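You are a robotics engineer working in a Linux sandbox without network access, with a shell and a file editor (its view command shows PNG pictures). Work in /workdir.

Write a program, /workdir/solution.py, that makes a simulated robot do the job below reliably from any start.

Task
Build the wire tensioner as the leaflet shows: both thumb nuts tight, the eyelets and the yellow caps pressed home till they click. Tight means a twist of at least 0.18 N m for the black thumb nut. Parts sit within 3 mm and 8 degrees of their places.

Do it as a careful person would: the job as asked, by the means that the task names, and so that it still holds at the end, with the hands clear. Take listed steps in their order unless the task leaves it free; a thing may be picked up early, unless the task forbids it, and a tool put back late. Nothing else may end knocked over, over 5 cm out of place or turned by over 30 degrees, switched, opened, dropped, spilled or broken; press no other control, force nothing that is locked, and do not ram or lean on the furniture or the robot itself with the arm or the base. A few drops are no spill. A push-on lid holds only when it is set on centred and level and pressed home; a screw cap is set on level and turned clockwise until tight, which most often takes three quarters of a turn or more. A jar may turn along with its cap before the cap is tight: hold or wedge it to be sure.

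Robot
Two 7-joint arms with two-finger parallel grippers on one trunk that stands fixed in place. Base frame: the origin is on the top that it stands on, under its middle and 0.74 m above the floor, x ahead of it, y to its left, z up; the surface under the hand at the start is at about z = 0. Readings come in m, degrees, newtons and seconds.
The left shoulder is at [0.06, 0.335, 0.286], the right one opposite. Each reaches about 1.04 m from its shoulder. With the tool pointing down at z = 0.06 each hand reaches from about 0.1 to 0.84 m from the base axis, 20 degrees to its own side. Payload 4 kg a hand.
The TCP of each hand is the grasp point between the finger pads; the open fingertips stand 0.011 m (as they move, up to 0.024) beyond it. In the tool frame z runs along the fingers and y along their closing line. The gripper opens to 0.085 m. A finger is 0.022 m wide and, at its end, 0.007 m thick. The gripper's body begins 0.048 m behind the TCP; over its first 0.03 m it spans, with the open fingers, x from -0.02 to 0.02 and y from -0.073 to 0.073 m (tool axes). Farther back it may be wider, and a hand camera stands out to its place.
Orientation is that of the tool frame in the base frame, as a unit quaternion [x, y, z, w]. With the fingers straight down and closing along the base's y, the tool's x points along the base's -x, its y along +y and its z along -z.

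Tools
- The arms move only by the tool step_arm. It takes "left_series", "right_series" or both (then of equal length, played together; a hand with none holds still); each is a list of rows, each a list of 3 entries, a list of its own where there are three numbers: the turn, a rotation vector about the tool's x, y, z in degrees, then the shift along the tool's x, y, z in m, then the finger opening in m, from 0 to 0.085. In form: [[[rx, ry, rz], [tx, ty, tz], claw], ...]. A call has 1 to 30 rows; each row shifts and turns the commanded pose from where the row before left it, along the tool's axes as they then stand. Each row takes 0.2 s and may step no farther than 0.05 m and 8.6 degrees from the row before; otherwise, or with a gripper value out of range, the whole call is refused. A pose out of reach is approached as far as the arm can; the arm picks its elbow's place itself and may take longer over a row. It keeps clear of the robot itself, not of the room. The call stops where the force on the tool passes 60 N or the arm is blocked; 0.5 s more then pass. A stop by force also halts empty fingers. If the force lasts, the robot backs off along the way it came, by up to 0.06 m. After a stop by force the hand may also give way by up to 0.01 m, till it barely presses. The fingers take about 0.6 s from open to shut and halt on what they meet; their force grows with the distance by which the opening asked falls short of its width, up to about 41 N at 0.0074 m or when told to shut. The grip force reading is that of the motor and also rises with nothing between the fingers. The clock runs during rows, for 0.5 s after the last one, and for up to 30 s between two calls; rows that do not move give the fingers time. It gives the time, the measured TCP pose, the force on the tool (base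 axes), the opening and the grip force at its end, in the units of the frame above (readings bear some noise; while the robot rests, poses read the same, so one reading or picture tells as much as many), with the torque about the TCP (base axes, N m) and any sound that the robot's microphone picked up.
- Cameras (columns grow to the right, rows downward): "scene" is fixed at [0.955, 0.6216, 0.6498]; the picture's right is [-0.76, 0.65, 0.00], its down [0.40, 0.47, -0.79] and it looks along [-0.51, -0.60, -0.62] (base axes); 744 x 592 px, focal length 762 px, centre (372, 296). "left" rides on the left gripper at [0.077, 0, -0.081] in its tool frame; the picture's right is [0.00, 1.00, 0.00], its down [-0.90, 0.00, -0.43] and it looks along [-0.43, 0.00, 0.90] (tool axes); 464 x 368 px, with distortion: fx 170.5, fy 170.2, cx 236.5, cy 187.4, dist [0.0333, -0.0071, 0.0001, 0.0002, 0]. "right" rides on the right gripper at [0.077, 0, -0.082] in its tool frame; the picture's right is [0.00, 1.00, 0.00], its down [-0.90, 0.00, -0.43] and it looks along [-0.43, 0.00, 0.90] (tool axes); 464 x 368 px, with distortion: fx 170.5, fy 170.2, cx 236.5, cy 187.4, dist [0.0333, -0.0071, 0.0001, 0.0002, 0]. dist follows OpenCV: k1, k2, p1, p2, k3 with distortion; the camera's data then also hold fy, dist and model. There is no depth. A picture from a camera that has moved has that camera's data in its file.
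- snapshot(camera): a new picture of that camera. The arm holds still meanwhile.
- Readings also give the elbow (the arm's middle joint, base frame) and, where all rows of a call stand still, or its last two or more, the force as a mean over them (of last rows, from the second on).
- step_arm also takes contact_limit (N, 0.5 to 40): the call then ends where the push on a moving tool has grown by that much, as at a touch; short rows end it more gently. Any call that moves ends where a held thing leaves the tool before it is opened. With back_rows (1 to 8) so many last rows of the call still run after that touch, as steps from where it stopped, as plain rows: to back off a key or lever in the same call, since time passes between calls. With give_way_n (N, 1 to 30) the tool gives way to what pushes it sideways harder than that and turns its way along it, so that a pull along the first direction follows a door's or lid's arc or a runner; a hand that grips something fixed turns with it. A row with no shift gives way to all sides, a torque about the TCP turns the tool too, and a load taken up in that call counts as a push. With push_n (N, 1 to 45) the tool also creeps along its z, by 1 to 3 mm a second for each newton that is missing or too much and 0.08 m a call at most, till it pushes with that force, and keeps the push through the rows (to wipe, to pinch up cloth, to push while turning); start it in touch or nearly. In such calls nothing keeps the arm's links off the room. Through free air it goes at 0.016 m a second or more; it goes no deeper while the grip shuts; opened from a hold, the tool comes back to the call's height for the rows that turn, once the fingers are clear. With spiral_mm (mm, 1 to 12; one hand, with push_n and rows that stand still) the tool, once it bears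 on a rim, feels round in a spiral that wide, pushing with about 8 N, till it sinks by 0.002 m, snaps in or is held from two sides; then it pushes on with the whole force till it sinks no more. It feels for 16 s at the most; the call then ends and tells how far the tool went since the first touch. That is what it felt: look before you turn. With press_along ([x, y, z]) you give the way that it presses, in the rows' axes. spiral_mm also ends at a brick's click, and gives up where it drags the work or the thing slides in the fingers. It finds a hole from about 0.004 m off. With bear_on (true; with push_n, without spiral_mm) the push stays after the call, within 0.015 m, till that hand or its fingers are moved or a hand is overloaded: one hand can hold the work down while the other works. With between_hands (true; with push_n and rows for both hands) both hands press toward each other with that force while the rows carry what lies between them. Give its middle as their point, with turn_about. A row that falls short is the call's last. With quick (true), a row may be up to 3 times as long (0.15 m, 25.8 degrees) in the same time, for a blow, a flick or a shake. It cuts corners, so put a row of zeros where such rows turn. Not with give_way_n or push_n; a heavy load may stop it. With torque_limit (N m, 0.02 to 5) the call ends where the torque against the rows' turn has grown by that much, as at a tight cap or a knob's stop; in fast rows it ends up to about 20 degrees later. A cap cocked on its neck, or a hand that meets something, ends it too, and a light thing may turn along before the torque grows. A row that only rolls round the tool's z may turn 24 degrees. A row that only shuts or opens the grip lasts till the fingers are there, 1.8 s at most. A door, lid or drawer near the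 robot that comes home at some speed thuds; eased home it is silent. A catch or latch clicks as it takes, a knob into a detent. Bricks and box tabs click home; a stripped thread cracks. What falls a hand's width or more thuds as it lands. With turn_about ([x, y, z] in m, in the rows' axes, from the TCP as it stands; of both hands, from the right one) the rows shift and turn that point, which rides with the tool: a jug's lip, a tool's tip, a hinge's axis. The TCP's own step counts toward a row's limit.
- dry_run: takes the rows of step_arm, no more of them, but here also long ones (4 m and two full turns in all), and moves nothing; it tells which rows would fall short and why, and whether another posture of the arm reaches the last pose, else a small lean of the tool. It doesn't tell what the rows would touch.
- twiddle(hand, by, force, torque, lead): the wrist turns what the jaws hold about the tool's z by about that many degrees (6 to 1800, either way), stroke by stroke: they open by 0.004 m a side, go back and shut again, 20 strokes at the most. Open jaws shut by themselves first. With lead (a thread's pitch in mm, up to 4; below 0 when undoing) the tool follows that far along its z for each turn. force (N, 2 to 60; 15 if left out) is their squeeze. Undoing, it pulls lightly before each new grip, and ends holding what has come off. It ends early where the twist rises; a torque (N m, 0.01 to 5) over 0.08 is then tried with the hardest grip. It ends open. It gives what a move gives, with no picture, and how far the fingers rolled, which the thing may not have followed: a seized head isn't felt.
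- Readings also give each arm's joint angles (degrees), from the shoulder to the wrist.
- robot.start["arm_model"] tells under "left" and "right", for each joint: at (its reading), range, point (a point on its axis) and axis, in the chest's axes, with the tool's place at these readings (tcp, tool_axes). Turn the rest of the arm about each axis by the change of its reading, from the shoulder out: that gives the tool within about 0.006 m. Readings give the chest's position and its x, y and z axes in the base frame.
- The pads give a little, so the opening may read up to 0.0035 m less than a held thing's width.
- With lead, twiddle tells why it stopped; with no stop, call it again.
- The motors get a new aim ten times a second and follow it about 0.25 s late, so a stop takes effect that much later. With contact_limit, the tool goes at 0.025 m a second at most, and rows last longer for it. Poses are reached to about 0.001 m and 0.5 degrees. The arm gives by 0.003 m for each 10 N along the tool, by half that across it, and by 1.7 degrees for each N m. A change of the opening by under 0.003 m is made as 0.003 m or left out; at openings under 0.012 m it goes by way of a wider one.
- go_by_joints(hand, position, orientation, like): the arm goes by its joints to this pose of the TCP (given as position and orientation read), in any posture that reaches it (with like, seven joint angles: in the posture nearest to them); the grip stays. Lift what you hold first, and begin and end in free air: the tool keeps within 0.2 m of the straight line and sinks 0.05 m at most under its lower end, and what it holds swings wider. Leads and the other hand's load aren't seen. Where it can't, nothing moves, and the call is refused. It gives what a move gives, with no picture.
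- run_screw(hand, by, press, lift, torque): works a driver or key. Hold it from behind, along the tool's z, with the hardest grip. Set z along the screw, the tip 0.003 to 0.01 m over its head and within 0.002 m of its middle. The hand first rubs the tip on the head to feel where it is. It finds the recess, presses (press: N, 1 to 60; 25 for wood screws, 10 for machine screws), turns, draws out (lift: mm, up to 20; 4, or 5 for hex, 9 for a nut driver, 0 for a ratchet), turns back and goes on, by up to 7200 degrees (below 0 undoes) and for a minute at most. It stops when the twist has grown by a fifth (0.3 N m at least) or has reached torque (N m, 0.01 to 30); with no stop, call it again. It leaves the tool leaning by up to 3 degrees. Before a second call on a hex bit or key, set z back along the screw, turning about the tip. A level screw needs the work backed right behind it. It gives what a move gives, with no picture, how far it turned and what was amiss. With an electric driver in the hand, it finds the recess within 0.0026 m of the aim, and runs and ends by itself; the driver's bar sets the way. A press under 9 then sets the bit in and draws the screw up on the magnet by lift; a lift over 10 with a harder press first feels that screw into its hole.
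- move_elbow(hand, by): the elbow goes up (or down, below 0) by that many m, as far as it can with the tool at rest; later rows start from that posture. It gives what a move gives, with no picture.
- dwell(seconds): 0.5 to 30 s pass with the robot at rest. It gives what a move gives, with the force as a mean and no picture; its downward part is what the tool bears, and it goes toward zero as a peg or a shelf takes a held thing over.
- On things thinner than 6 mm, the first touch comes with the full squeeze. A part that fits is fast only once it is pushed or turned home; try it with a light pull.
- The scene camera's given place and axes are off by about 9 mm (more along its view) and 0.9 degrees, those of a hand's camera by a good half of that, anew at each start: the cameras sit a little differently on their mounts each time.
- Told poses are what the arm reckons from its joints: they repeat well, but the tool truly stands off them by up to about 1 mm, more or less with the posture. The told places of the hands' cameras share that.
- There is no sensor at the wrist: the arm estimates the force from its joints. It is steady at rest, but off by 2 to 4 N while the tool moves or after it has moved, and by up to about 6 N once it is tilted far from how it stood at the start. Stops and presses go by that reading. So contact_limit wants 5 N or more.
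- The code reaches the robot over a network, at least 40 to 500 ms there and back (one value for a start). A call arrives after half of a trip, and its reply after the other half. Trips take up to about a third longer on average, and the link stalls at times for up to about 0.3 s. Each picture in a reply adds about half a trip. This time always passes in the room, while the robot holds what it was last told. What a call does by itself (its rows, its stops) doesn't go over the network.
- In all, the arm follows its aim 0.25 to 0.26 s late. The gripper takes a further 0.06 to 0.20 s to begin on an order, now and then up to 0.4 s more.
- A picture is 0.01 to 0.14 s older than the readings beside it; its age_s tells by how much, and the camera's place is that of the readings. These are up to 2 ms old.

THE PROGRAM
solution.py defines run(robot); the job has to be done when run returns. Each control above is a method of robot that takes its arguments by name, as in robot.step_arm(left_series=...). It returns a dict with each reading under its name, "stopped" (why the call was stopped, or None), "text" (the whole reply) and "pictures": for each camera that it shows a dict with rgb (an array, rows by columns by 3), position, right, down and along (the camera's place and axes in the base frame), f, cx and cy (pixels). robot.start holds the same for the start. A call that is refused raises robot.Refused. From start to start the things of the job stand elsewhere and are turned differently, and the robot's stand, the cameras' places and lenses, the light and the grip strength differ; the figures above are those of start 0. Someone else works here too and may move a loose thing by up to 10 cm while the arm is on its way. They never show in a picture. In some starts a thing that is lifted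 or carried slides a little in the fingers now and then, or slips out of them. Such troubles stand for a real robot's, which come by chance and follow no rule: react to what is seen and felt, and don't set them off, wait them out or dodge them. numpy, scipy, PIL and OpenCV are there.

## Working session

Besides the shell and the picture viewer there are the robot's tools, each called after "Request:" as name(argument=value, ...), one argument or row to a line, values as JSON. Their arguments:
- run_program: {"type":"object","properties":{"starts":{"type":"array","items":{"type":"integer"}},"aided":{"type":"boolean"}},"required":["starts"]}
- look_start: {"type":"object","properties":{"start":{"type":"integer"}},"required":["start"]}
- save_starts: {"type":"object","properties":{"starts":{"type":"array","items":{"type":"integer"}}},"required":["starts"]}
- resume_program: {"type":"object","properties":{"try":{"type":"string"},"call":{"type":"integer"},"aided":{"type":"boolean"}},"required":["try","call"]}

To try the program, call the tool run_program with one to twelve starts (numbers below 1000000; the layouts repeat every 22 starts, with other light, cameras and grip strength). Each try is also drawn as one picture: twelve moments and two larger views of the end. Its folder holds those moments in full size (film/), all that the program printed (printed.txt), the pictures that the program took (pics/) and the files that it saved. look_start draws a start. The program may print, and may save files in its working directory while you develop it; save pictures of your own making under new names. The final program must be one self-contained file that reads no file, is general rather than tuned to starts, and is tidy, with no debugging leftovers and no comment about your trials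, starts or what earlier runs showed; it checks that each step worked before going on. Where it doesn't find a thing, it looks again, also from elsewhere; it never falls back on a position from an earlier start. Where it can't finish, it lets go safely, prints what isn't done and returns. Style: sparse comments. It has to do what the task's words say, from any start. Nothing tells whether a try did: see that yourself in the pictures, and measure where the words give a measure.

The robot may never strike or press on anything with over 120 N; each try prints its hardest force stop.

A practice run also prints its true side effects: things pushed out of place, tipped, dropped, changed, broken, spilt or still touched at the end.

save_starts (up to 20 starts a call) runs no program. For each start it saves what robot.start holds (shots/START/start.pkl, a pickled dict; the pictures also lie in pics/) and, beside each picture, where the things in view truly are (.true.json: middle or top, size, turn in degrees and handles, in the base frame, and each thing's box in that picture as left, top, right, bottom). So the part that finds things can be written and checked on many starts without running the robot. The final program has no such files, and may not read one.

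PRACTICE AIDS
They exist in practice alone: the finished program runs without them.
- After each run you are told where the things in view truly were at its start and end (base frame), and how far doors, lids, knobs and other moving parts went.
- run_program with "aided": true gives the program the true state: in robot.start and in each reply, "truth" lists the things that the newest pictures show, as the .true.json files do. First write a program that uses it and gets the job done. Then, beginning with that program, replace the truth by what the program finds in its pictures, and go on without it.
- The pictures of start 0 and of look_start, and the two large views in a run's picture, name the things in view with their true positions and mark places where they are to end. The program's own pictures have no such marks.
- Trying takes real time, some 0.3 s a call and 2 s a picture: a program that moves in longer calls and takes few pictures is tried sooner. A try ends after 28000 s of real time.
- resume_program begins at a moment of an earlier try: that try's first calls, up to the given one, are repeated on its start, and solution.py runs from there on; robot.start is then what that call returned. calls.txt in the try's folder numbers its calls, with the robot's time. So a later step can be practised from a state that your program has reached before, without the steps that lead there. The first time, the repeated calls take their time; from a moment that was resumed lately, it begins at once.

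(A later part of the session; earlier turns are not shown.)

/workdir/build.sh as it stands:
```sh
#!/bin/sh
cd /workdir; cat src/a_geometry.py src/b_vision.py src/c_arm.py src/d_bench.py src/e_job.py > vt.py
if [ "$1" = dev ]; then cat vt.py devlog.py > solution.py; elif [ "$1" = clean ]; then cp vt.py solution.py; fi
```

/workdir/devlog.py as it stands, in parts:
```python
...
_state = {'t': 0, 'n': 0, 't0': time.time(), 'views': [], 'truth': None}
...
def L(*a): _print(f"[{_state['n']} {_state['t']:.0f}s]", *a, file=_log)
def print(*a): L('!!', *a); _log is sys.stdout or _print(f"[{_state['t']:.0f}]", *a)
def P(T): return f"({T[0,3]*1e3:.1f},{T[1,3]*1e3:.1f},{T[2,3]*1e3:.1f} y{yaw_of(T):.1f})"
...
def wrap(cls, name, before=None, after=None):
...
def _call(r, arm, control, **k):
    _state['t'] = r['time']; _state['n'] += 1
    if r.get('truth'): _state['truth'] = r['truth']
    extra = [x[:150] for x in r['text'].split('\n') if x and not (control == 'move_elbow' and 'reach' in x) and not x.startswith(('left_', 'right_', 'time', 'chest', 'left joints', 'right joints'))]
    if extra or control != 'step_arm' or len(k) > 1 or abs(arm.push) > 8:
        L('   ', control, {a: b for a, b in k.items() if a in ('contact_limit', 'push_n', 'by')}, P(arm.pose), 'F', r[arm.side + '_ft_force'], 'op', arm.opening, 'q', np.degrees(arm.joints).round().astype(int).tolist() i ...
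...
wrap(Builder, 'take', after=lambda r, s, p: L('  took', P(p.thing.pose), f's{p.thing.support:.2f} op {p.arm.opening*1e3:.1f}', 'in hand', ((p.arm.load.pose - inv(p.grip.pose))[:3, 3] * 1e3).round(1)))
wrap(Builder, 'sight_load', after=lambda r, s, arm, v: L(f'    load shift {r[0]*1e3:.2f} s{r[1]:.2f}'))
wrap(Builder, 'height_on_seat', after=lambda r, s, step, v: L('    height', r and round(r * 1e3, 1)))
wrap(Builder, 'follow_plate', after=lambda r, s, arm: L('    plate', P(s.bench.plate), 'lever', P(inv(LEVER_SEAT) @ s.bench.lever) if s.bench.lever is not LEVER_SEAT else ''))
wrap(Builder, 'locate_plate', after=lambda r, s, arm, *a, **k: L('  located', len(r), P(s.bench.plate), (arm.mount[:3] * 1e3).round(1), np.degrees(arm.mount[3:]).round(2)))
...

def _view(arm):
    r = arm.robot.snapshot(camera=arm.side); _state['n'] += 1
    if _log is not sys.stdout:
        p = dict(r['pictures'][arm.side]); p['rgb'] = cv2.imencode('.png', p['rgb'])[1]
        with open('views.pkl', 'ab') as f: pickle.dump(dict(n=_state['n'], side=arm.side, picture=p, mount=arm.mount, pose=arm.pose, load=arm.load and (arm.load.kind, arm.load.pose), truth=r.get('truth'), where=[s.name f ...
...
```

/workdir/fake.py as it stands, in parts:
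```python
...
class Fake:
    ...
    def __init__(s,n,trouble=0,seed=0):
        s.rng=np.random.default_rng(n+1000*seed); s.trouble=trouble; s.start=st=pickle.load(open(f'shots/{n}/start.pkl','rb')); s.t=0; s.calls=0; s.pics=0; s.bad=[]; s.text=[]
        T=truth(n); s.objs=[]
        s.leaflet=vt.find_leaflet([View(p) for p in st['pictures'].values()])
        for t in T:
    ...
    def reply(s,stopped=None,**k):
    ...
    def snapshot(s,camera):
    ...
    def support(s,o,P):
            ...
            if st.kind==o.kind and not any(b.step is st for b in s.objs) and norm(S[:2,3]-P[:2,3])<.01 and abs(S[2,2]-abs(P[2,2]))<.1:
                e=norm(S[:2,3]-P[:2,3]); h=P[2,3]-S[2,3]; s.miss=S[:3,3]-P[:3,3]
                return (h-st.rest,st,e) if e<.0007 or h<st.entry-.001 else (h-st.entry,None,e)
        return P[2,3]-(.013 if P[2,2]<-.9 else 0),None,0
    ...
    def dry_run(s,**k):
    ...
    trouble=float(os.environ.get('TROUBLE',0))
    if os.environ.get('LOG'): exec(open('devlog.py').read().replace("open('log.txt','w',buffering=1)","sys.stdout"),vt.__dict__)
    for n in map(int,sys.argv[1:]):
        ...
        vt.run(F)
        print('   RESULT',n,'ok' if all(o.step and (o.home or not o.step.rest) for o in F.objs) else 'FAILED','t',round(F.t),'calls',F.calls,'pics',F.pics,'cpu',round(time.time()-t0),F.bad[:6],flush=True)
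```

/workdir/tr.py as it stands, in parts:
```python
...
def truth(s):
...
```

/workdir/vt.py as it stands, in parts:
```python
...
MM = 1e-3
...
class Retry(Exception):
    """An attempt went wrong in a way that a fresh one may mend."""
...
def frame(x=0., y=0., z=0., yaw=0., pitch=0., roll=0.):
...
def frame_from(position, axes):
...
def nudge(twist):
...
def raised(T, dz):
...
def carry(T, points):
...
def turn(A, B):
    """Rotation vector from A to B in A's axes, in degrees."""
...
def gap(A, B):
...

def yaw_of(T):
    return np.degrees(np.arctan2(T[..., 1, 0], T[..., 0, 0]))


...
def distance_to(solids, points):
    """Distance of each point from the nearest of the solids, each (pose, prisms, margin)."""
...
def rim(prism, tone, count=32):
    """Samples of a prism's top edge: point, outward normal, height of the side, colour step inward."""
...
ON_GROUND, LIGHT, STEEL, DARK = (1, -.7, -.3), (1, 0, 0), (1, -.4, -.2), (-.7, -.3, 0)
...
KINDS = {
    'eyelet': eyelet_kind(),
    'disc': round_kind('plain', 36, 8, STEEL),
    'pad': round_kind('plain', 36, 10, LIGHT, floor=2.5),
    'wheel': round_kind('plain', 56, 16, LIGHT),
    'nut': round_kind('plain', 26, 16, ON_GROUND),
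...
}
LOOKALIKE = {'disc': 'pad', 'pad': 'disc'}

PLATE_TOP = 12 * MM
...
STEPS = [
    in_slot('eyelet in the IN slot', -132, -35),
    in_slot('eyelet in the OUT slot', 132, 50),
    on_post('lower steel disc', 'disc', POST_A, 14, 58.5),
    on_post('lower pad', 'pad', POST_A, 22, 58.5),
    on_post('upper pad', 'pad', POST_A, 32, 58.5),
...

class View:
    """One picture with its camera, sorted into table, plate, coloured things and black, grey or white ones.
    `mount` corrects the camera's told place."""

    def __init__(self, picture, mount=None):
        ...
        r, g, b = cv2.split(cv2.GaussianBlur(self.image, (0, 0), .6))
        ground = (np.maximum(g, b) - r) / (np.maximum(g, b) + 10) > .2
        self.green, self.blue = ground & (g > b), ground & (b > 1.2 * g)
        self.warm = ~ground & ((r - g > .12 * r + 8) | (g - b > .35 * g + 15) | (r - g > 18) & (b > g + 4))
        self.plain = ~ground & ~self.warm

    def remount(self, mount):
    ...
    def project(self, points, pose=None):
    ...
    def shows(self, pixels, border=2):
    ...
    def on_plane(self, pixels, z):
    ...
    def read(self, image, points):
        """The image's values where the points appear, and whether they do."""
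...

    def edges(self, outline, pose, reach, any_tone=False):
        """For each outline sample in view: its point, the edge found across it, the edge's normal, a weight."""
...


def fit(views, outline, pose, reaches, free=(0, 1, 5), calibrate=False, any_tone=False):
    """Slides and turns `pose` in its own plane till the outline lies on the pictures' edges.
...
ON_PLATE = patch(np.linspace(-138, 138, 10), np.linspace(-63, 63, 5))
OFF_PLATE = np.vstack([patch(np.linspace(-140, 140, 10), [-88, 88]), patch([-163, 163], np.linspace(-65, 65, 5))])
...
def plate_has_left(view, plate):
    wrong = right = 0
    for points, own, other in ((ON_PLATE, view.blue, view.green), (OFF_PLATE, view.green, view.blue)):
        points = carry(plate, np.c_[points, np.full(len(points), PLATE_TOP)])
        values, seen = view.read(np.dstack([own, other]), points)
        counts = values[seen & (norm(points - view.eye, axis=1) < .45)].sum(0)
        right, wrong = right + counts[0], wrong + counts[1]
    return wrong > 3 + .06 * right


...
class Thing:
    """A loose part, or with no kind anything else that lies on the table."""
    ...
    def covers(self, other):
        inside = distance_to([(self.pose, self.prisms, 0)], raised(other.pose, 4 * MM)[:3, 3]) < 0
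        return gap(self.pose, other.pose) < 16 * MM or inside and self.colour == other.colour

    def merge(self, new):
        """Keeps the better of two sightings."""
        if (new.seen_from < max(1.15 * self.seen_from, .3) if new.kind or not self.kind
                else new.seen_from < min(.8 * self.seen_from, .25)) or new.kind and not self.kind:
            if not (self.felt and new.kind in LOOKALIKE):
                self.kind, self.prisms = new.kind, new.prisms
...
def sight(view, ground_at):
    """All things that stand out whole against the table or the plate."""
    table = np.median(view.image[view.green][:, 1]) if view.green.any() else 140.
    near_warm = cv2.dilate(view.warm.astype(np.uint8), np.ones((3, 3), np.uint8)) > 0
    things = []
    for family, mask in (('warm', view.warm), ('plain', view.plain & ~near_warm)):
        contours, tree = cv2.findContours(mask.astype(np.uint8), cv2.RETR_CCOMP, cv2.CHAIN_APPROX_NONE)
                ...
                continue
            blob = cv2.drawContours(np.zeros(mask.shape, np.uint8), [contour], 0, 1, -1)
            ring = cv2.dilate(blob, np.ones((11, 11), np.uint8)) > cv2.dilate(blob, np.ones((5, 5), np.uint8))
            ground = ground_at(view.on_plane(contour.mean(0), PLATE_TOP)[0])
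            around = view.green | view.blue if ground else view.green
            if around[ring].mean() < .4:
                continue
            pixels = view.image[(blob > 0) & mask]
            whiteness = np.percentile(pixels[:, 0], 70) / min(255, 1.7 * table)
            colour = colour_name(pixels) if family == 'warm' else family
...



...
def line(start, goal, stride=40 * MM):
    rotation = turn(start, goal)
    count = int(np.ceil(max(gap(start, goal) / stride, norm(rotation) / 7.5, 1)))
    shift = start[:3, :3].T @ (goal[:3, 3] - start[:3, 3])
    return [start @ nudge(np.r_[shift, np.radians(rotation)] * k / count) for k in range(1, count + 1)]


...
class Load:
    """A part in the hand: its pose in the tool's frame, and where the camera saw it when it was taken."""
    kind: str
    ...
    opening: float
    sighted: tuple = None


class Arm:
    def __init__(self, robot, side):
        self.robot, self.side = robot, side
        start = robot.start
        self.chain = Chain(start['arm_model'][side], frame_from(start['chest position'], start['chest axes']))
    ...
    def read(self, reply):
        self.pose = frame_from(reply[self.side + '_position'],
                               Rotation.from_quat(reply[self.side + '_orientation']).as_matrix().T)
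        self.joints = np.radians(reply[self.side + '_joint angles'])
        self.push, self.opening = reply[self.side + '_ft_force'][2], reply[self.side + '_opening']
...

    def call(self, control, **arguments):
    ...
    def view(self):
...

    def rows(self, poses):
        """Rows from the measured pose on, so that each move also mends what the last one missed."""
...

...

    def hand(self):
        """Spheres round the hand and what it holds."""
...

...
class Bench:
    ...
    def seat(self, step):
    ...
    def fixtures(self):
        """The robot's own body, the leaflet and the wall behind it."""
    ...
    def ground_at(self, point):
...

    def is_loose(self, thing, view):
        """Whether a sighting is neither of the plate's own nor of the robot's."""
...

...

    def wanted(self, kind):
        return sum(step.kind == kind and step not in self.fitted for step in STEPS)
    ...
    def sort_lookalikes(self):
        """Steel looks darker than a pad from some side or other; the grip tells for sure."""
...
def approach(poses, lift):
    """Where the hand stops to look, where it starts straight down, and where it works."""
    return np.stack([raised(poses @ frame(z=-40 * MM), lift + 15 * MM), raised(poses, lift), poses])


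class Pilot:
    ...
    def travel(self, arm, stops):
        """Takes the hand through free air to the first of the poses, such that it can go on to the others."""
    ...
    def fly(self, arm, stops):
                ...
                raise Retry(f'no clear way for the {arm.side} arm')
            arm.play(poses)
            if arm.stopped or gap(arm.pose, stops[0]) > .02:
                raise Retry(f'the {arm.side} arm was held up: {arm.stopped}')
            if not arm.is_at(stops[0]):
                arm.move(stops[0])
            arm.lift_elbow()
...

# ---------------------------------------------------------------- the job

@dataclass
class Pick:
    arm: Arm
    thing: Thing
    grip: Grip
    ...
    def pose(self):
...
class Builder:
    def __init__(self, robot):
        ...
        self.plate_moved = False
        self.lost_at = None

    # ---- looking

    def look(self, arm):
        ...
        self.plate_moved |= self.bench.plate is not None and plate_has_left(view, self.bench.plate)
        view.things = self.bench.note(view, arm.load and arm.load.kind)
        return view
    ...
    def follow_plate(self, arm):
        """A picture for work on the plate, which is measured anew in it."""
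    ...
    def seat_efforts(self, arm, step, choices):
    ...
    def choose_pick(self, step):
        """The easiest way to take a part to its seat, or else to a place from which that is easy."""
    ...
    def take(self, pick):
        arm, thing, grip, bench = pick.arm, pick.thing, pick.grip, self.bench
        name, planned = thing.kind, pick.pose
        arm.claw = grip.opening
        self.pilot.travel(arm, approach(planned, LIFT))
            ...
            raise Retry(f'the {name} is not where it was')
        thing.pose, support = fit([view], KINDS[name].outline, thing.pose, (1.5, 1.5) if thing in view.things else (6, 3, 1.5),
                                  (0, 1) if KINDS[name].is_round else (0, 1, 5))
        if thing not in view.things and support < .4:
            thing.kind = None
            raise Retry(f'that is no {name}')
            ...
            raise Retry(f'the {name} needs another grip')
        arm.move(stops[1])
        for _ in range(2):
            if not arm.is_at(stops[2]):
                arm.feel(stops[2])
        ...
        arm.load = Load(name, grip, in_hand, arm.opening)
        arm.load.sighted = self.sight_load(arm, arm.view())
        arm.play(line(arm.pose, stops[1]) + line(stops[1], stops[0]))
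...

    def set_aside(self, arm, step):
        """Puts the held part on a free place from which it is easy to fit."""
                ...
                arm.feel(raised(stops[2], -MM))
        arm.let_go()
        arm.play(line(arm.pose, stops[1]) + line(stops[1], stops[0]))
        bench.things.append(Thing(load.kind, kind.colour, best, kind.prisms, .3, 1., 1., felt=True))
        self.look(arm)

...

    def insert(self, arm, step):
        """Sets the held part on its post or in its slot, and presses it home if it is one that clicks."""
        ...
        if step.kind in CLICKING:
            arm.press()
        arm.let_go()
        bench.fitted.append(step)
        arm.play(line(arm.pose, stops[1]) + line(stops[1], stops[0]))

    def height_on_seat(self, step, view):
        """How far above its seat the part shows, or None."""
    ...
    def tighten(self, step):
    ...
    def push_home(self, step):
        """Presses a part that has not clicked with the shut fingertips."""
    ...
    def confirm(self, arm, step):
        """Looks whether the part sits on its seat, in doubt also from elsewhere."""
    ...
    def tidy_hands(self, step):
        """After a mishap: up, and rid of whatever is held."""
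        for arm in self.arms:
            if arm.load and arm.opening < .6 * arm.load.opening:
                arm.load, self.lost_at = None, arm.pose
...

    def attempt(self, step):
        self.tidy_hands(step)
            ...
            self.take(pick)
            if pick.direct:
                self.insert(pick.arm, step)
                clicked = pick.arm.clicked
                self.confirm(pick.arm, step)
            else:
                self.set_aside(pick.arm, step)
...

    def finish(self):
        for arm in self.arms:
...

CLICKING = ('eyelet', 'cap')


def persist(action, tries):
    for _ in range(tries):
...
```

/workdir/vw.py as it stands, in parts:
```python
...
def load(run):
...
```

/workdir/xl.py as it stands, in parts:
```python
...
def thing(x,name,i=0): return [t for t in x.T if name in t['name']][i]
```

View /workdir/v/a.png

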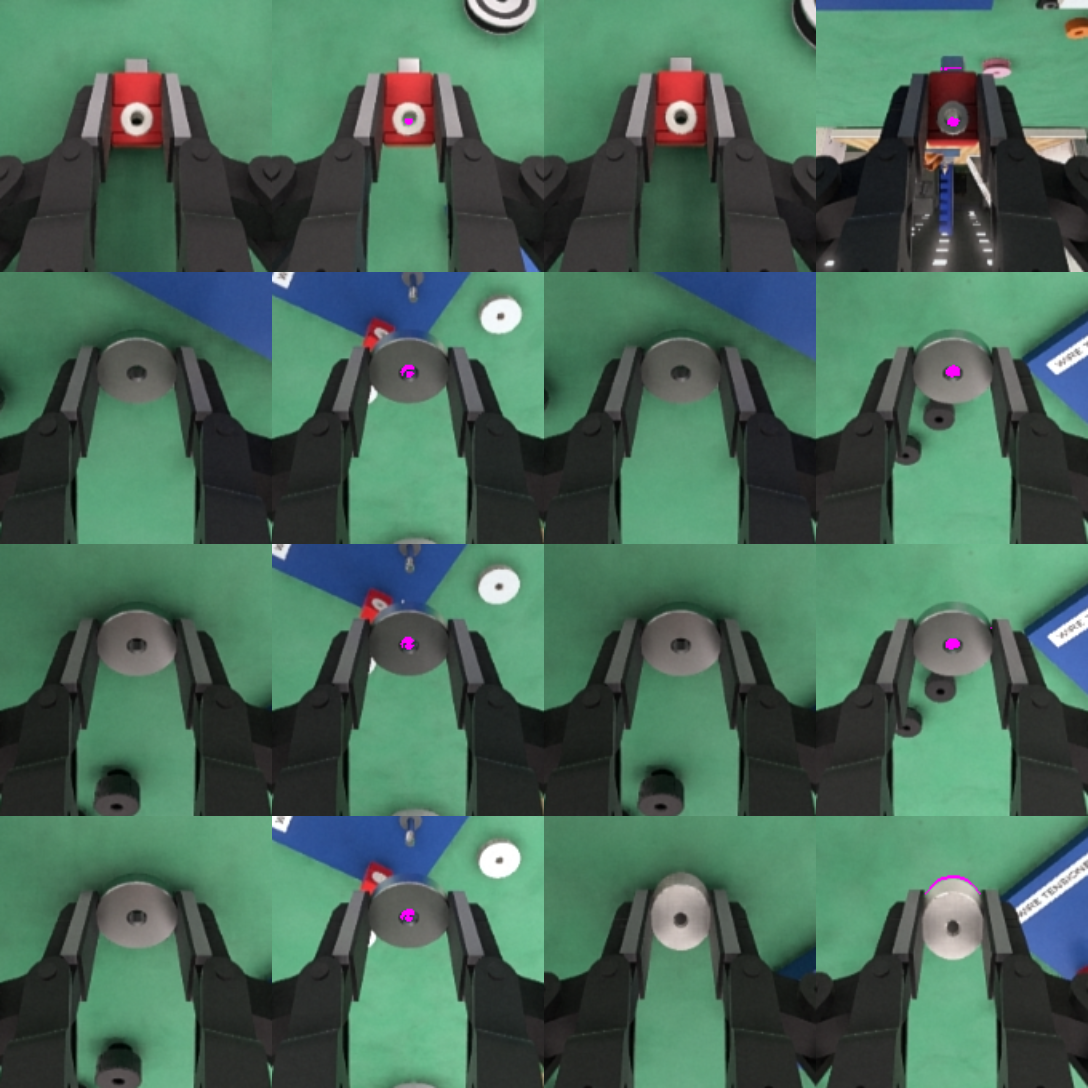

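```bash
cd /workdir && cp -r src src_old && python - <<'E'
import re
def sub(path, old, new, count=1):
    s=open(path).read()
    assert s.count(old)>=1, (path, old)
    assert count!=1 or s.count(old)==1, ('many', path, old)
    open(path,'w').write(s.replace(old,new))
G,V,A,B,J=[f'src/{n}.py' for n in ('a_geometry','b_vision','c_arm','d_bench','e_job')]

# geometry
sub(G,'''def yaw_of(T):''','''def between(A, B, share):
    return A @ nudge(np.r_[(inv(A) @ B)[:3, 3], np.radians(turn(A, B))] * share)


def yaw_of(T):''')
sub(G,"LOOKALIKE = {'disc': 'pad', 'pad': 'disc'}","LOOKALIKE, CLICKING = ('disc', 'pad'), ('eyelet', 'cap')")

# vision
sub(V,'''class View:
    """One picture''','''def shrunk(mask, size):
    return cv2.erode(mask.astype(np.uint8), np.ones((size, size), np.uint8)) > 0


class View:
    """One picture''')
sub(V,'''        ground = (np.maximum(g, b) - r) / (np.maximum(g, b) + 10) > .2
        self.green, self.blue = ground & (g > b), ground & (b > 1.2 * g)
        self.warm = ~ground & ((r - g > .12 * r + 8) | (g - b > .35 * g + 15) | (r - g > 18) & (b > g + 4))
        self.plain = ~ground & ~self.warm
''','''        tinted = (np.maximum(g, b) - r) / (np.maximum(g, b) + 10) > .2
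        self.green, self.blue = tinted & (g > b), tinted & (b > 1.2 * g)
        self.ground = self.green | self.blue
        self.warm = ~tinted & ((r - g > .12 * r + 8) | (g - b > .35 * g + 15) | (r - g > 18) & (b > g + 4))
        self.plain = ~tinted & ~self.warm
''')
sub(V,'''    def edges(self, outline''','''    def margin(self, kind, pose):
        """The pixels just inside the contour of a part."""
        shape = np.zeros(self.ground.shape, np.uint8)
        for prism in kind.prisms:
            top = rim(prism, LIGHT)[:, :3]
            pixels = self.project(carry(pose, np.vstack([top, top - (0, 0, prism[6] - prism[5])])))
            cv2.fillConvexPoly(shape, cv2.convexHull(pixels.round().astype(np.int32)), 1)
        return (shape > shrunk(shape, 17)) & shrunk(self.plain if kind.colour == 'plain' else self.warm, 5)

    def edges(self, outline''')
sub(V,'''    wrong = right = 0
    for points, own, other in ((ON_PLATE, view.blue, view.green), (OFF_PLATE, view.green, view.blue)):
        points = carry(plate, np.c_[points, np.full(len(points), PLATE_TOP)])
        values, seen = view.read(np.dstack([own, other]), points)
        counts = values[seen & (norm(points - view.eye, axis=1) < .45)].sum(0)
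        right, wrong = right + counts[0], wrong + counts[1]
    return wrong > 3 + .06 * right
''','''    def showing(mask, points, height=PLATE_TOP):
        points = carry(plate, np.c_[points, np.full(len(points), height)])
        values, seen = view.read(mask, points)
        return values & seen & (norm(points - view.eye, axis=1) < min(.45, 2.5 * view.eye[2]))

    right = showing(view.blue, ON_PLATE).sum() + showing(view.green, OFF_PLATE).sum()
    wrong = showing(view.green, ON_PLATE).sum() + (showing(view.blue, OFF_PLATE) & showing(view.blue, OFF_PLATE, 0)).sum()
    return wrong > 3 + .06 * right
''')
sub(V,'''        return gap(self.pose, other.pose) < 16 * MM or inside and self.colour == other.colour

    def merge(self, new):
        """Keeps the better of two sightings."""
        if (new.seen_from < max(1.15 * self.seen_from, .3) if new.kind or not self.kind
                else new.seen_from < min(.8 * self.seen_from, .25)) or new.kind and not self.kind:
''','''        alike = self.colour == other.colour
        reach = .75 * KINDS[other.kind].length if alike and other.kind and other.colour != 'plain' else 0
        return gap(self.pose, other.pose) < max(16, reach) * MM or inside and alike

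    def merge(self, new):
        """Keeps the better of two sightings."""
        if self.kind and not new.kind:
            better = new.seen_from < min(.8 * self.seen_from, .25)
        else:
            better = new.seen_from < max(1.15 * self.seen_from, .3) or new.kind and not self.kind
        if better:
''')
sub(V,"    near_warm = cv2.dilate(view.warm.astype(np.uint8), np.ones((3, 3), np.uint8)) > 0\n","")
sub(V,"view.plain & ~near_warm","view.plain & shrunk(~view.warm, 3)")
sub(V,'''            blob = cv2.drawContours(np.zeros(mask.shape, np.uint8), [contour], 0, 1, -1)
            ring = cv2.dilate(blob, np.ones((11, 11), np.uint8)) > cv2.dilate(blob, np.ones((5, 5), np.uint8))
            ground = ground_at(view.on_plane(contour.mean(0), PLATE_TOP)[0])
            around = view.green | view.blue if ground else view.green
            if around[ring].mean() < .4:
                continue
            pixels = view.image[(blob > 0) & mask]
''','''            blob = cv2.drawContours(np.zeros(mask.shape, np.uint8), [contour], 0, 1, -1) > 0
            ground = ground_at(view.on_plane(contour.mean(0), PLATE_TOP)[0])
            if (view.ground if ground else view.green)[shrunk(~blob, 5) > shrunk(~blob, 11)].mean() < .4:
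                continue
            pixels = view.image[blob & mask]
''')

# arm
sub(A,'''    rotation = turn(start, goal)
    count = int(np.ceil(max(gap(start, goal) / stride, norm(rotation) / 7.5, 1)))
    shift = start[:3, :3].T @ (goal[:3, 3] - start[:3, 3])
    return [start @ nudge(np.r_[shift, np.radians(rotation)] * k / count) for k in range(1, count + 1)]
''','''    count = int(np.ceil(max(gap(start, goal) / stride, norm(turn(start, goal)) / 7.5, 1)))
    return [between(start, goal, k / count) for k in range(1, count + 1)]
''')
sub(A,'''    """A part in the hand: its pose in the tool's frame, and where the camera saw it when it was taken."""''','''    """A part in the hand: its pose in the tool's frame, and pixels that it covered when it was taken."""''')
sub(A,"    sighted: tuple = None","    pixels: np.ndarray = None")
sub(A,'''class Arm:
''','''class Arm:
    """`pose` is where the tool is measured to be, `aim` where the rows so far have sent it."""

''')
sub(A,'''        self.pose = frame_from(reply[self.side + '_position'],
                               Rotation.from_quat(reply[self.side + '_orientation']).as_matrix().T)
''','''        axes = Rotation.from_quat(reply[self.side + '_orientation']).as_matrix().T
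        self.pose = self.aim = frame_from(reply[self.side + '_position'], axes)
''')
s=open(A).read()
a=s.index("    def rows(self, poses):"); b=s.index("    def hand(self):")
s=s[:a]+'''    def held_in(self, view):
        """The kind of the held part and its pose when the picture was taken, in a list."""
        return [(self.load.kind, view.told @ inv(self.camera) @ self.load.pose)] if self.load else []

    def rows(self, poses):
        return [[turn(a, b).round(5).tolist(), (inv(a) @ b)[:3, 3].round(7).tolist(), self.claw]
                for a, b in zip([self.aim, *poses], poses)]

    def play(self, poses, **options):
        rows = self.rows(poses)
        for first in range(0, len(rows), 30):
            self.call('step_arm', **{self.side + '_series': rows[first:first + 30]}, **options)
            if self.stopped:
                break
        else:
            self.aim = poses[-1]
        if self.has_lost_load():
            raise Retry(f'the {self.load.kind} slipped out of the fingers')

    def has_lost_load(self):
        return self.load and self.opening < .6 * self.load.opening

    def allows(self, poses):
        rows = self.rows(poses[::-(len(poses) // 31 + 1)][::-1])
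        return 'short' not in self.robot.dry_run(**{self.side + '_series': rows})['text']

    def is_at(self, goal, within=2.5 * MM):
        return gap(self.pose, goal) < within and norm(turn(self.pose, goal)) < 1.5

    def move(self, *stops, within=2.5 * MM):
        """Goes straight from stop to stop through free air, and mends what it misses at the last."""
        goal = stops[-1]
        for _ in range(3):
            self.play([pose for a, b in zip([self.aim, *stops], stops) for pose in line(a, b)])
            self.aim, stops = between(self.aim, self.pose, .6 if self.is_at(goal) else 1), [goal]
            if self.stopped or self.is_at(goal, within):
                break
        if self.stopped or not self.is_at(goal):
            raise Retry(f'the {self.side} hand did not get there: {self.stopped or "out of reach"}')

    def feel(self, goal):
        """Goes slowly toward the goal, as far as the first touch."""
        start = self.aim
        self.play(line(start, goal, 3 * MM), contact_limit=6)
        if self.stopped:
            way = goal[:3, 3] - start[:3, 3]
            self.aim = between(start, goal, (self.pose - start)[:3, 3] @ way / (way @ way))

    def dab(self, place):
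        """Hops to above the place and presses lightly on it; returns how far below it the tool got."""
        above = raised(place, 3 * MM)
        clear = raised(self.aim, above[2, 3] - self.aim[2, 3])
        self.play([clear, clear, above, above, raised(place, -4 * MM)])
        return place[2, 3] - self.pose[2, 3]

    def search(self, place, depth, dabs):
        """Dabs ever farther round the place till the held part sinks that deep, then lets the hole centre it."""
        for k in range(dabs):
            x, y = .8 * MM * np.sqrt(k) * np.array([np.cos(2.4 * k), np.sin(2.4 * k)])
            if self.dab(frame(x, y) @ place) > depth:
                self.play([frame(*(self.pose - self.aim)[:3, 3] - (0, 0, 3 * MM)) @ self.aim])
                return True
        return False

    def press(self, force, floor):
        """Pushes down till something clicks home, then eases off without pulling."""
        for _ in range(16):
            if self.clicked or self.push > force or self.pose[2, 3] < floor:
                break
            self.play([raised(self.aim, -2 * MM)])
            if self.stopped:
                return
        self.play([raised(self.aim, max(self.pose[2, 3] - self.aim[2, 3] - MM, 0))])

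    def set_claw(self, claw):
        self.claw = claw
        self.play([self.aim])

    def let_go(self):
        opening, self.load = self.load.grip.opening, None
        self.set_claw(opening)

'''+s[b:]
open(A,'w').write(s)

# bench
s=open(B).read()
a=s.index("    def is_loose(self"); b=s.index("    def wanted(self")
s=s[:a]+'''    def is_loose(self, thing, view, held):
        """Whether a sighting is neither of the plate's own, nor of the robot's, nor of a held or fitted part."""
        if distance_to(self.fixtures(), thing.pose[:3, 3]) < 0 or thing.pose[2, 3] > PLATE_TOP / 2 and not thing.kind:
            return False
        ray = np.linspace(raised(thing.pose, thing.prisms[0][6] / 2)[:3, 3], view.eye, 120)
        parts = held + [(step.kind, self.seat(step)) for step in self.fitted]
        return distance_to([(pose, KINDS[kind].prisms, 0) for kind, pose in parts if KINDS[kind].colour == thing.colour],
                           ray).min() > 2 * MM

    def note(self, view, held):
        """Brings the list of things up to date; returns those that the picture shows."""
        shown = []
        for new in sight(view, self.ground_at):
            if not self.is_loose(new, view, held):
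                continue
            same = [old for old in self.things if old not in shown and old.covers(new)]
            if same:
                new = min(same, key=lambda old: gap(old.pose, new.pose)).merge(new)
            else:
                self.things.append(new)
            shown.append(new)

        def bare(points, size):
            values, seen = view.read(shrunk(view.ground, size), points)
            seen &= norm(points - view.eye, axis=-1) < min(.55, 1.9 * view.eye[2])
            return values & seen, seen

        def is_stale(old):
            return (bare(raised(old.pose, 5 * MM)[None, :3, 3], 7)[0][0]
                    or any(new.kind and new.seen_from < .3 and old.covers(new) for new in shown))

        empty, seen = bare(self.cells, 11)
        self.unseen *= np.where(empty, 0, np.where(seen, .6, 1))
        self.bare |= empty
        self.things = [thing for thing in self.things if thing in shown or not is_stale(thing)]
        self.sort_lookalikes()
        return shown

'''+s[b:]
open(B,'w').write(s)

# job
sub(J,'''    return np.stack([raised(poses @ frame(z=-40 * MM), lift + 15 * MM), raised(poses, lift), poses])
''','''    tilt = np.degrees(np.arctan2(poses[..., 2, 0], -poses[..., 2, 2]))
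    looking = poses @ frame(pitch=tilt.clip(0, 40) - tilt) @ frame(z=-40 * MM)
    return np.stack([raised(looking, lift + 15 * MM), raised(poses, lift), poses])
''')
sub(J,'''                raise Retry(f'the {arm.side} arm was held up: {arm.stopped}')
            if not''','''                raise Retry(f'the {arm.side} arm was held up: {arm.stopped}')
            arm.aim = arm.pose
            if not''')
sub(J,'''            arm.play(poses)
            if arm.stopped or''','''            arm.play(poses)
            arm.aim = arm.pose
            if arm.stopped or''')
sub(J,'''{arm.stopped}')
            arm.aim = arm.pose
''','''{arm.stopped}')
''')
sub(J,'''        self.lost_at = None
''','''        self.lost_at = None
        self.shown, self.clicked, self.slides = [], [], []
''')
sub(J,"        view.things = self.bench.note(view, arm.load and arm.load.kind)","        self.shown = self.bench.note(view, arm.held_in(view))")
sub(J,"self.bench.note(view, arm.load and arm.load.kind)","self.bench.note(view, arm.held_in(view))")
sub(J,'''        thing.pose, support = fit([view], KINDS[name].outline, thing.pose, (1.5, 1.5) if thing in view.things else (6, 3, 1.5),
                                  (0, 1) if KINDS[name].is_round else (0, 1, 5))
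        if thing not in view.things and support < .4:
''','''        thing.pose, support = fit([view], kind.outline, thing.pose, (1.5, 1.5) if thing in self.shown else (6, 3, 1.5),
                                  (0, 1) if kind.is_round else (0, 1, 5))
        if thing not in self.shown and support < .55:
''')
sub(J,"        name, planned = thing.kind, pick.pose\n","        name, kind, planned = thing.kind, KINDS[thing.kind], pick.pose\n")
sub(J,'''        arm.move(stops[1])
        for _ in range(2):
            if not arm.is_at(stops[2]):''','''        arm.move(stops[1], within=.6 * MM)
        for _ in range(2):
            if not arm.is_at(stops[2]):''')
s=open(J).read()
a=s.index("        arm.load.sighted = "); b=s.index("    def set_aside(self")
s=s[:a]+'''        if pick.direct:
            arm.load.pixels = arm.view().margin(kind, arm.pose @ in_hand)
        arm.move(stops[1], stops[0])

'''+s[b:]
a=s.index("    def insert(self"); b=s.index("    def height_on_seat(self")
s=s[:a]+'''    def thread_on(self, arm, step, seated):
        """Lowers the held part onto its post or into its slot, dabbing round for the hole where it stands on top."""
        entry, rest = raised(seated, step.entry), raised(seated, step.rest)
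        arm.move(raised(entry, 4 * MM), within=.4 * MM)
        if step.kind in SHALLOW:
            beside = arm.dab(entry @ frame(y=5 * MM))
            return arm.search(raised(entry, -beside), SHALLOW[step.kind], 30)
        for _ in range(6):
            arm.feel(raised(arm.aim, rest[2, 3] - arm.aim[2, 3] - 2 * MM))
            if arm.pose[2, 3] - rest[2, 3] < min(5 * MM, (step.entry - step.rest) / 2):
                return True
            if not arm.search(arm.aim, 1.3 * MM, 30 if arm.pose[2, 3] > entry[2, 3] - 4 * MM else 8):
                break
        return False

    def insert(self, arm, step):
        """Sets the held part in its place, and presses it home if it is one that clicks."""
        bench, kind = self.bench, KINDS[step.kind]
        efforts = self.seat_efforts(arm, step, [arm.load.grip])[0]
        if np.isinf(efforts.min()):
            raise Retry('the seat is out of reach with this grip')
        hold, lift = kind.turns[efforts.argmin()] @ inv(arm.load.pose), step.entry + 10 * MM
        self.pilot.travel(arm, approach(bench.seat(step) @ hold, lift))
        uncovered = self.follow_plate(arm).ground & arm.load.pixels
        if uncovered.sum() > 25 and self.slides.count(step) < 3:
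            self.slides.append(step)
            raise Retry(f'the {step.kind} has slid in the fingers')
        stops = approach(bench.seat(step) @ hold, lift)
        arm.move(stops[1])
        arm.clicked = False
        if not self.thread_on(arm, step, stops[2]):
            raise Retry(f'the {step.name} does not go on')
        if step.kind in CLICKING:
            arm.press(26, stops[2, 2, 3] - 2 * MM)
        arm.let_go()
        bench.fitted.append(step)
        self.clicked += [step] * arm.clicked
        arm.move(stops[1], stops[0])

'''+s[b:]
open(J,'w').write(s)
sub(J,'''        arm.let_go()
        arm.play(line(arm.pose, stops[1]) + line(stops[1], stops[0]))
        bench.things.append(Thing(load.kind, kind.colour, best, kind.prisms, .3, 1., 1., felt=True))
''','''        arm.let_go()
        bench.things.append(Thing(load.kind, kind.colour, best, kind.prisms, .3, 1., 1., felt=True))
        arm.move(stops[1], stops[0])
''')
sub(J,'''        arm.press()
        arm.move(raised(arm.pose, .06))
        return arm.clicked
''','''        arm.press(52, stops[2, 2, 3] - 5 * MM)
        self.clicked += [step] * arm.clicked
        arm.move(raised(arm.pose, .06))
''')
sub(J,"            if arm.load and arm.opening < .6 * arm.load.opening:","            if arm.has_lost_load():")
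s=open(J).read()
a=s.index("    def attempt(self"); b=s.index("    def finish(self")
s=s[:a]+'''    def put_on(self, step):
        for _ in range(3):
            pick = self.choose_pick(step)
            self.take(pick)
            if pick.direct:
                self.insert(pick.arm, step)
                return self.confirm(pick.arm, step)
            self.set_aside(pick.arm, step)
        raise Retry(f'found no grip with which to fit the {step.name}')

    def attempt(self, step):
        self.tidy_hands(step)
        if step not in self.bench.fitted:
            self.put_on(step)
        if step.kind == 'nut':
            self.tighten(step)
        elif step.kind in CLICKING:
            for _ in range(2):
                if step not in self.clicked:
                    self.push_home(step)
            if step not in self.clicked:
                print(f'no click was heard from the {step.name}')

'''+s[b:]
s=s.replace("CLICKING = ('eyelet', 'cap')\n\n\n","")
s=s.replace('''# ---------------------------------------------------------------- the job
''','''# ---------------------------------------------------------------- the job

# A squeezed pad and a nut only settle on the post's tip, by at least this much more than beside their hole.
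SHALLOW = {'pad': .7 * MM, 'nut': 1.3 * MM}

''')
open(J,'w').write(s)
E
./build.sh; python -c "import vt"; grep -n "LOOKALIKE\|sighted\|view.things" vt.py
```

```text
234:LOOKALIKE, CLICKING = ('disc', 'pad'), ('eyelet', 'cap')
506:            if not (self.felt and new.kind in LOOKALIKE):
933:        unsure = sorted((thing for thing in self.things if thing.kind in LOOKALIKE and not thing.felt),
1292:        if name in LOOKALIKE and (soft or abs(excess) < 3.5):
```

```bash
cd /workdir && python - <<'E'
s=open('devlog.py').read()
s=s.replace("""wrap(Builder, 'sight_load', after=lambda r, s, arm, v: L(f'    load shift {r[0]*1e3:.2f} s{r[1]:.2f}'))
""","""_dabs = []
wrap(Arm, 'dab', after=lambda r, arm, place: _dabs.append(f"{(arm.pose - _state['seated'])[0,3]*1e3:.1f},{(arm.pose - _state['seated'])[1,3]*1e3:.1f}:{r*1e3:.1f}/{arm.push:.0f}"))
wrap(Arm, 'search', after=lambda r, arm, *a: (L('    search', r, ' '.join(_dabs)), _dabs.clear()))
wrap(Builder, 'thread_on', before=lambda s, arm, step, seated: _state.update(seated=seated), after=lambda r, s, arm, step, seated: L('    threaded', r, ((arm.pose - seated)[:3, 3] * 1e3).round(1), 'rest', step.rest * 1e3, 'entry', round(step.entry * 1e3, 1)))
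wrap(Arm, 'feel', after=lambda r, arm, goal: L('    feel', 'touch' if arm.stopped else 'free', ((arm.pose - goal)[:3, 3] * 1e3).round(1), 'F', arm.push))
_press = []
wrap(Arm, 'press', before=lambda arm, *a: _press.clear(), after=lambda r, arm, force, floor: L('    press', force, arm.clicked, ' '.join(f'{(z - floor) * 1e3:.1f}/{f:.0f}' for z, f in _press)))
""")
s=s.replace("""    if extra or control != 'step_arm' or len(k) > 1 or abs(arm.push) > 8:""","""    _press.append((arm.pose[2, 3], arm.push))
    extra = [x for x in extra if 'changed by as much' not in x]
    if extra or control != 'step_arm' or abs(arm.push) > 40:""")
s=s.replace("""L('    plate', P(s.bench.plate),""","""L('    plate', P(s.bench.plate), _true_plate(), 'uncovered', (r.ground & arm.load.pixels).sum() if arm.load else '',""")
s=s.replace("def _view(arm):\n    r = arm.robot.snapshot(camera=arm.side); _state['n'] += 1\n","""def _true_plate(): return [(t['centre'][:2], t['yaw']) for t in _state['truth'] or () if 'plate' in t['name']]
def _view(arm):
    r = arm.robot.snapshot(camera=arm.side); _state['n'] += 1; _state['truth'] = r.get('truth')
""")
open('devlog.py','w').write(s)
s=open('fake.py').read()
s=s.replace("""e=norm(S[:2,3]-P[:2,3]); h=P[2,3]-S[2,3]; s.miss=S[:3,3]-P[:3,3]
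                return (h-st.rest,st,e) if e<.0007 or h<st.entry-.001 else (h-st.entry,None,e)""","""e=norm(S[:2,3]-P[:2,3]+s.off[st]); h=P[2,3]-S[2,3]
                return (h-(st.entry-.00125 if o.kind=='pad' else st.rest),st,e) if e<.001 or h<st.entry-.0011 else (h-st.entry,None,e)""")
s=s.replace("T=truth(n); s.objs=[]","T=truth(n); s.objs=[]; s.off={p:s.rng.normal(0,.0007,2) for p in STEPS}")
open('fake.py','w').write(s)
E
(python fake.py 0 1 3 4 6 7 13 14 15 17 18 > f0.txt 2>&1 &) ; python fake.py 2 5 8 9 10 11 12 16 19 20 21 > f1.txt 2>&1; sleep 20; cat f0.txt f1.txt | cut -c1-220 | uniq -c | awk '{$1=($1>1?"x"$1:"")}1'
```

```text
 == start 0
x16 the lower pad does not go on
 not done: lower pad, upper pad, upper steel disc, tension wheel, thumb nut over the discs, thumb nut over the wheel, dancer arm, pulley on the plate, pulley on the dancer arm, cap over the plate pulley, cap on the pivot,
 RESULT 0 FAILED t 1345 calls 911 pics 109 cpu 42 [(72, 'right', 'fix', -9), (73, 'right', 'fix', -9), (73, 'right', 'fix', -10), (74, 'right', 'fix', -10), (74, 'right', 'fix', -10), (74, 'right', 'fix', -11)]
 == start 1
x2 the eyelet needs another grip
x2 the fingers missed the eyelet
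 the eyelet needs another grip
x2 the fingers missed the eyelet
x16 the lower pad does not go on
 not done: lower pad, upper pad, upper steel disc, tension wheel, thumb nut over the discs, thumb nut over the wheel, dancer arm, pulley on the plate, pulley on the dancer arm, cap over the plate pulley, cap on the pivot,
 RESULT 1 FAILED t 1471 calls 967 pics 117 cpu 48 []
 == start 3
x16 the lower pad does not go on
 not done: lower pad, upper pad, upper steel disc, tension wheel, thumb nut over the discs, thumb nut over the wheel, dancer arm, pulley on the plate, pulley on the dancer arm, cap over the plate pulley, cap on the pivot,
 RESULT 3 FAILED t 1372 calls 901 pics 104 cpu 40 []
 == start 4
x16 the lower pad does not go on
 not done: lower pad, upper pad, upper steel disc, tension wheel, thumb nut over the discs, thumb nut over the wheel, dancer arm, pulley on the plate, pulley on the dancer arm, cap over the plate pulley, cap on the pivot,
 RESULT 4 FAILED t 1351 calls 898 pics 104 cpu 43 []
 == start 6
x16 the lower pad does not go on
 not done: lower pad, upper pad, upper steel disc, tension wheel, thumb nut over the discs, thumb nut over the wheel, dancer arm, pulley on the plate, pulley on the dancer arm, cap over the plate pulley, cap on the pivot,
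 RESULT 6 FAILED t 1375 calls 910 pics 109 cpu 42 []
 == start 7
x16 the lower pad does not go on
 not done: lower pad, upper pad, upper steel disc, tension wheel, thumb nut over the discs, thumb nut over the wheel, dancer arm, pulley on the plate, pulley on the dancer arm, cap over the plate pulley, cap on the pivot,
 RESULT 7 FAILED t 1348 calls 888 pics 103 cpu 44 []
 == start 13
x16 the lower pad does not go on
 not done: lower pad, upper pad, upper steel disc, tension wheel, thumb nut over the discs, thumb nut over the wheel, dancer arm, pulley on the plate, pulley on the dancer arm, cap over the plate pulley, cap on the pivot,
 RESULT 13 FAILED t 1354 calls 910 pics 107 cpu 41 []
 == start 14
x16 the lower pad does not go on
 not done: lower pad, upper pad, upper steel disc, tension wheel, thumb nut over the discs, thumb nut over the wheel, dancer arm, pulley on the plate, pulley on the dancer arm, cap over the plate pulley, cap on the pivot,
 RESULT 14 FAILED t 1321 calls 887 pics 103 cpu 39 []
 == start 15
x16 the lower pad does not go on
 not done: lower pad, upper pad, upper steel disc, tension wheel, thumb nut over the discs, thumb nut over the wheel, dancer arm, pulley on the plate, pulley on the dancer arm, cap over the plate pulley, cap on the pivot,
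 RESULT 15 FAILED t 1385 calls 924 pics 110 cpu 51 []
 == start 17
x16 the lower pad does not go on
 not done: lower pad, upper pad, upper steel disc, tension wheel, thumb nut over the discs, thumb nut over the wheel, dancer arm, pulley on the plate, pulley on the dancer arm, cap over the plate pulley, cap on the pivot,
 RESULT 17 FAILED t 1349 calls 905 pics 108 cpu 46 []
 == start 18
x16 the lower pad does not go on
 not done: lower pad, upper pad, upper steel disc, tension wheel, thumb nut over the discs, thumb nut over the wheel, dancer arm, pulley on the plate, pulley on the dancer arm, cap over the plate pulley, cap on the pivot,
 RESULT 18 FAILED t 1346 calls 887 pics 101 cpu 42 []
 == start 2
x16 the lower pad does not go on
 not done: lower pad, upper pad, upper steel disc, tension wheel, thumb nut over the discs, thumb nut over the wheel, dancer arm, pulley on the plate, pulley on the dancer arm, cap over the plate pulley, cap on the pivot,
 RESULT 2 FAILED t 1325 calls 895 pics 104 cpu 40 []
 == start 5
x16 the lower pad does not go on
 not done: lower pad, upper pad, upper steel disc, tension wheel, thumb nut over the discs, thumb nut over the wheel, dancer arm, pulley on the plate, pulley on the dancer arm, cap over the plate pulley, cap on the pivot,
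 RESULT 5 FAILED t 1358 calls 899 pics 105 cpu 41 []
 == start 8
x16 the lower pad does not go on
 not done: lower pad, upper pad, upper steel disc, tension wheel, thumb nut over the discs, thumb nut over the wheel, dancer arm, pulley on the plate, pulley on the dancer arm, cap over the plate pulley, cap on the pivot,
 RESULT 8 FAILED t 1386 calls 912 pics 107 cpu 41 []
 == start 9
x16 the lower pad does not go on
 not done: lower pad, upper pad, upper steel disc, tension wheel, thumb nut over the discs, thumb nut over the wheel, dancer arm, pulley on the plate, pulley on the dancer arm, cap over the plate pulley, cap on the pivot,
 RESULT 9 FAILED t 1362 calls 902 pics 106 cpu 43 []
 == start 10
x16 the lower pad does not go on
 not done: lower pad, upper pad, upper steel disc, tension wheel, thumb nut over the discs, thumb nut over the wheel, dancer arm, pulley on the plate, pulley on the dancer arm, cap over the plate pulley, cap on the pivot,
 RESULT 10 FAILED t 1323 calls 883 pics 101 cpu 40 []
 == start 11
 no clear way for the right arm
x16 the lower pad does not go on
 not done: lower pad, upper pad, upper steel disc, tension wheel, thumb nut over the discs, thumb nut over the wheel, dancer arm, pulley on the plate, pulley on the dancer arm, cap over the plate pulley, cap on the pivot,
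 RESULT 11 FAILED t 1354 calls 902 pics 105 cpu 43 []
 == start 12
x16 the lower pad does not go on
 not done: lower pad, upper pad, upper steel disc, tension wheel, thumb nut over the discs, thumb nut over the wheel, dancer arm, pulley on the plate, pulley on the dancer arm, cap over the plate pulley, cap on the pivot,
 RESULT 12 FAILED t 1396 calls 919 pics 109 cpu 42 []
 == start 16
 no clear way for the right arm
x16 the lower pad does not go on
 not done: lower pad, upper pad, upper steel disc, tension wheel, thumb nut over the discs, thumb nut over the wheel, dancer arm, pulley on the plate, pulley on the dancer arm, cap over the plate pulley, cap on the pivot,
 RESULT 16 FAILED t 1307 calls 885 pics 103 cpu 45 [(57, 'right', 'fix', -34), (58, 'right', 'fix', -111), (58, 'right', 'fix', -112), (59, 'right', 'fix', -113), (59, 'right', 'fix', -113), (59, 'right', 'fix', -114)]
 == start 19
x16 the lower pad does not go on
 not done: lower pad, upper pad, upper steel disc, tension wheel, thumb nut over the discs, thumb nut over the wheel, dancer arm, pulley on the plate, pulley on the dancer arm, cap over the plate pulley, cap on the pivot,
 RESULT 19 FAILED t 1341 calls 900 pics 104 cpu 42 [(67, 'left', 'fix', -28), (67, 'left', 'fix', -29), (68, 'left', 'fix', -30), (69, 'left', 'fix', -30), (69, 'left', 'fix', -31), (69, 'left', 'fix', -31)]
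 == start 20
x16 the lower pad does not go on
 not done: lower pad, upper pad, upper steel disc, tension wheel, thumb nut over the discs, thumb nut over the wheel, dancer arm, pulley on the plate, pulley on the dancer arm, cap over the plate pulley, cap on the pivot,
 RESULT 20 FAILED t 1361 calls 909 pics 107 cpu 52 []
 == start 21
x16 the lower pad does not go on
 not done: lower pad, upper pad, upper steel disc, tension wheel, thumb nut over the discs, thumb nut over the wheel, dancer arm, pulley on the plate, pulley on the dancer arm, cap over the plate pulley, cap on the pivot,
 RESULT 21 FAILED t 1403 calls 917 pics 107 cpu 47 []
```

```bash
cd /workdir && python - <<'E'
s=open('fake.py').read()
s=s.replace("if e<.001 or h<st.entry-.0011 else","if e<.001 or o.pose[2,3]-S[2,3]<st.entry-.0011 else")
s=s.replace("F.bad[:6],flush=True)","[min((b for b in F.bad if b[1:3]==k),key=lambda b:b[-1]) for k in {b[1:3] for b in F.bad}],flush=True)")
open('fake.py','w').write(s)
E
cat > fk.sh <<'E'
#!/bin/bash
# usage: fk.sh starts...
cd /workdir; a=(); b=(); i=0; for n in "$@"; do if ((i++%2)); then b+=($n); else a+=($n); fi; done
python fake.py "${a[@]}" > f0.txt 2>&1 & python fake.py "${b[@]}" > f1.txt 2>&1; wait
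cat f0.txt f1.txt | grep -v "^==\|is built" | cut -c1-150 | uniq -c | awk '{$1=($1>1?"x"$1:"")}1' | awk '{printf "%s;", $0; if ($1=="RESULT") print ""}'
E
chmod +x fk.sh; LOG=1 timeout 25 python fake.py 16 | head -32 | cut -c1-250; python - <<'E'
import fake,vt,numpy as np
from tr import truth
for n in (0,16,19):
    F=fake.Fake(n); print(n,F.leaflet[:2,3].round(3),round(vt.yaw_of(F.leaflet)),[(t['centre'],t['yaw']) for t in truth(n) if 'leaflet' in t['name']])
E
```

```text
== start 16
[2 6s]   flew right (389,-336,330 h0 t0) [-6, 3, -5, 99, 0, 78, 1]
[3 8s]   flew left (470,195,168 h-135 t0) [9, 26, -13, 101, 7, 54, 110]
[5 12s]   flew left (432,200,169 h-60 t0) [23, 21, 5, 108, -2, 51, 43]
[7 15s]   flew left (417,164,169 h15 t0) [41, 22, 22, 109, -10, 51, -29]
[10 19s]     move_elbow {'by': 0.2} (385.9,109.8,147.9 y45.0) F [0, 0, 0.0] op 0.085 q [66, 25, 22, 113, 15, 44, -102] []
[10 19s]   flew left (386,110,148 h45 t20) [66, 25, 22, 113, 15, 44, -102]
[11 19s]   located 4 (452.0,172.0,0.0 y-10.9) [ 2.3 -1.1  0.7] [ 0.34 -0.46 -0.17]
[12 23s]   flew left (272,588,250 h50 t0) [-18, 8, 37, 111, -5, 63, 7]
[14 31s]     move_elbow {'by': 0.2} (483.4,163.7,169.2 y164.9) F [0, 0, 0.0] op 0.085 q [42, 56, -22, 45, 18, 81, 107] []
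[14 31s]   flew right (483,164,169 h165 t0) [42, 56, -22, 45, 18, 81, 107]
[16 35s]   flew right (429,87,148 h75 t20) [35, 33, -11, 98, -8, 33, 38]
[18 38s]   flew right (421,164,169 h15 t0) [60, 48, 15, 60, -11, 74, -32]
[21 42s]     move_elbow {'by': 0.2} (375.9,215.9,147.8 y-30.0) F [0, 0, 0.0] op 0.085 q [78, 55, 23, 54, 2, 75, -95] []
[21 42s]   flew right (376,216,148 h-30 t20) [78, 55, 23, 54, 2, 75, -95]
[22 42s]   located 4 (452.0,172.0,0.0 y-10.9) [1.1 1.9 2.8] [ 0.16  0.16 -0.07]
[23 46s]   flew right (210,-76,260 h60 t-15) [56, 13, -4, 103, 1, 79, 0]
[25 50s]   flew right (680,-110,260 h20 t25) [26, 33, 11, 76, -9, 47, 7]
[26 50s] BEARINGS (511.7,-234.8,0.0 y-87.6) eyelet 607,8; wheel 721,12; pad 539,-34; pulley 149,117; cap 273,38; lever 82,117; cap 205,-51; cap 397,-150; disc 437,-23; nut 515,-86; disc 762,156; pulley 287,-34; orange 102,133; eyelet 605,-110; nut 74
[26 50s] STEP eyelet in the IN slot real 5
[26 50s]   pick right eyelet (605.1,-110.4,0.0 y47.0) (594,-122,25 h47 t50) direct e2.2 s0.93 w0.88
[26 50s] !! no clear way for the right arm
[26 50s] STEP eyelet in the IN slot real 7
[26 50s]   pick right eyelet (607.3,8.3,0.0 y70.9) (602,-8,24 h71 t55) direct e2.4 s0.91 w0.85
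[28 57s]     move_elbow {'by': 0.2} (593.2,-32.4,94.9 y71.0) F [0, 0, 0.0] op 0.035 q [-1, 47, -22, 99, -52, 23, 106] []
[28 57s]   flew right (593,-32,95 h71 t40) [-1, 47, -22, 99, -52, 23, 106]
[31 61s]     feel free [ 0.  -0.1 -0.1] F 0.0
[34 63s]   took (607.1,8.0,0.0 y70.8) s0.94 op 22.0 in hand [0.1 0.  0. ]
[36 70s]     move_elbow {'by': 0.2} (333.3,159.3,114.6 y-10.9) F [0, 0, 0.0] op 0.022029411764705884 q [73, 45, 22, 78, -18, 60, -58] []
[36 70s]   flew right (333,159,115 h-11 t0) [73, 45, 22, 78, -18, 60, -58]
[37 70s]     plate (452.1,172.2,-0.1 y-10.9) [] uncovered 0 lever 
[40 75s]     feel touch [-0. -0.  2.] F 0.0
0 [ 0.552 -0.171] -91 []
16 [ 0.52  -0.236] -88 []
19 [0.52 0.23] 88 []
```

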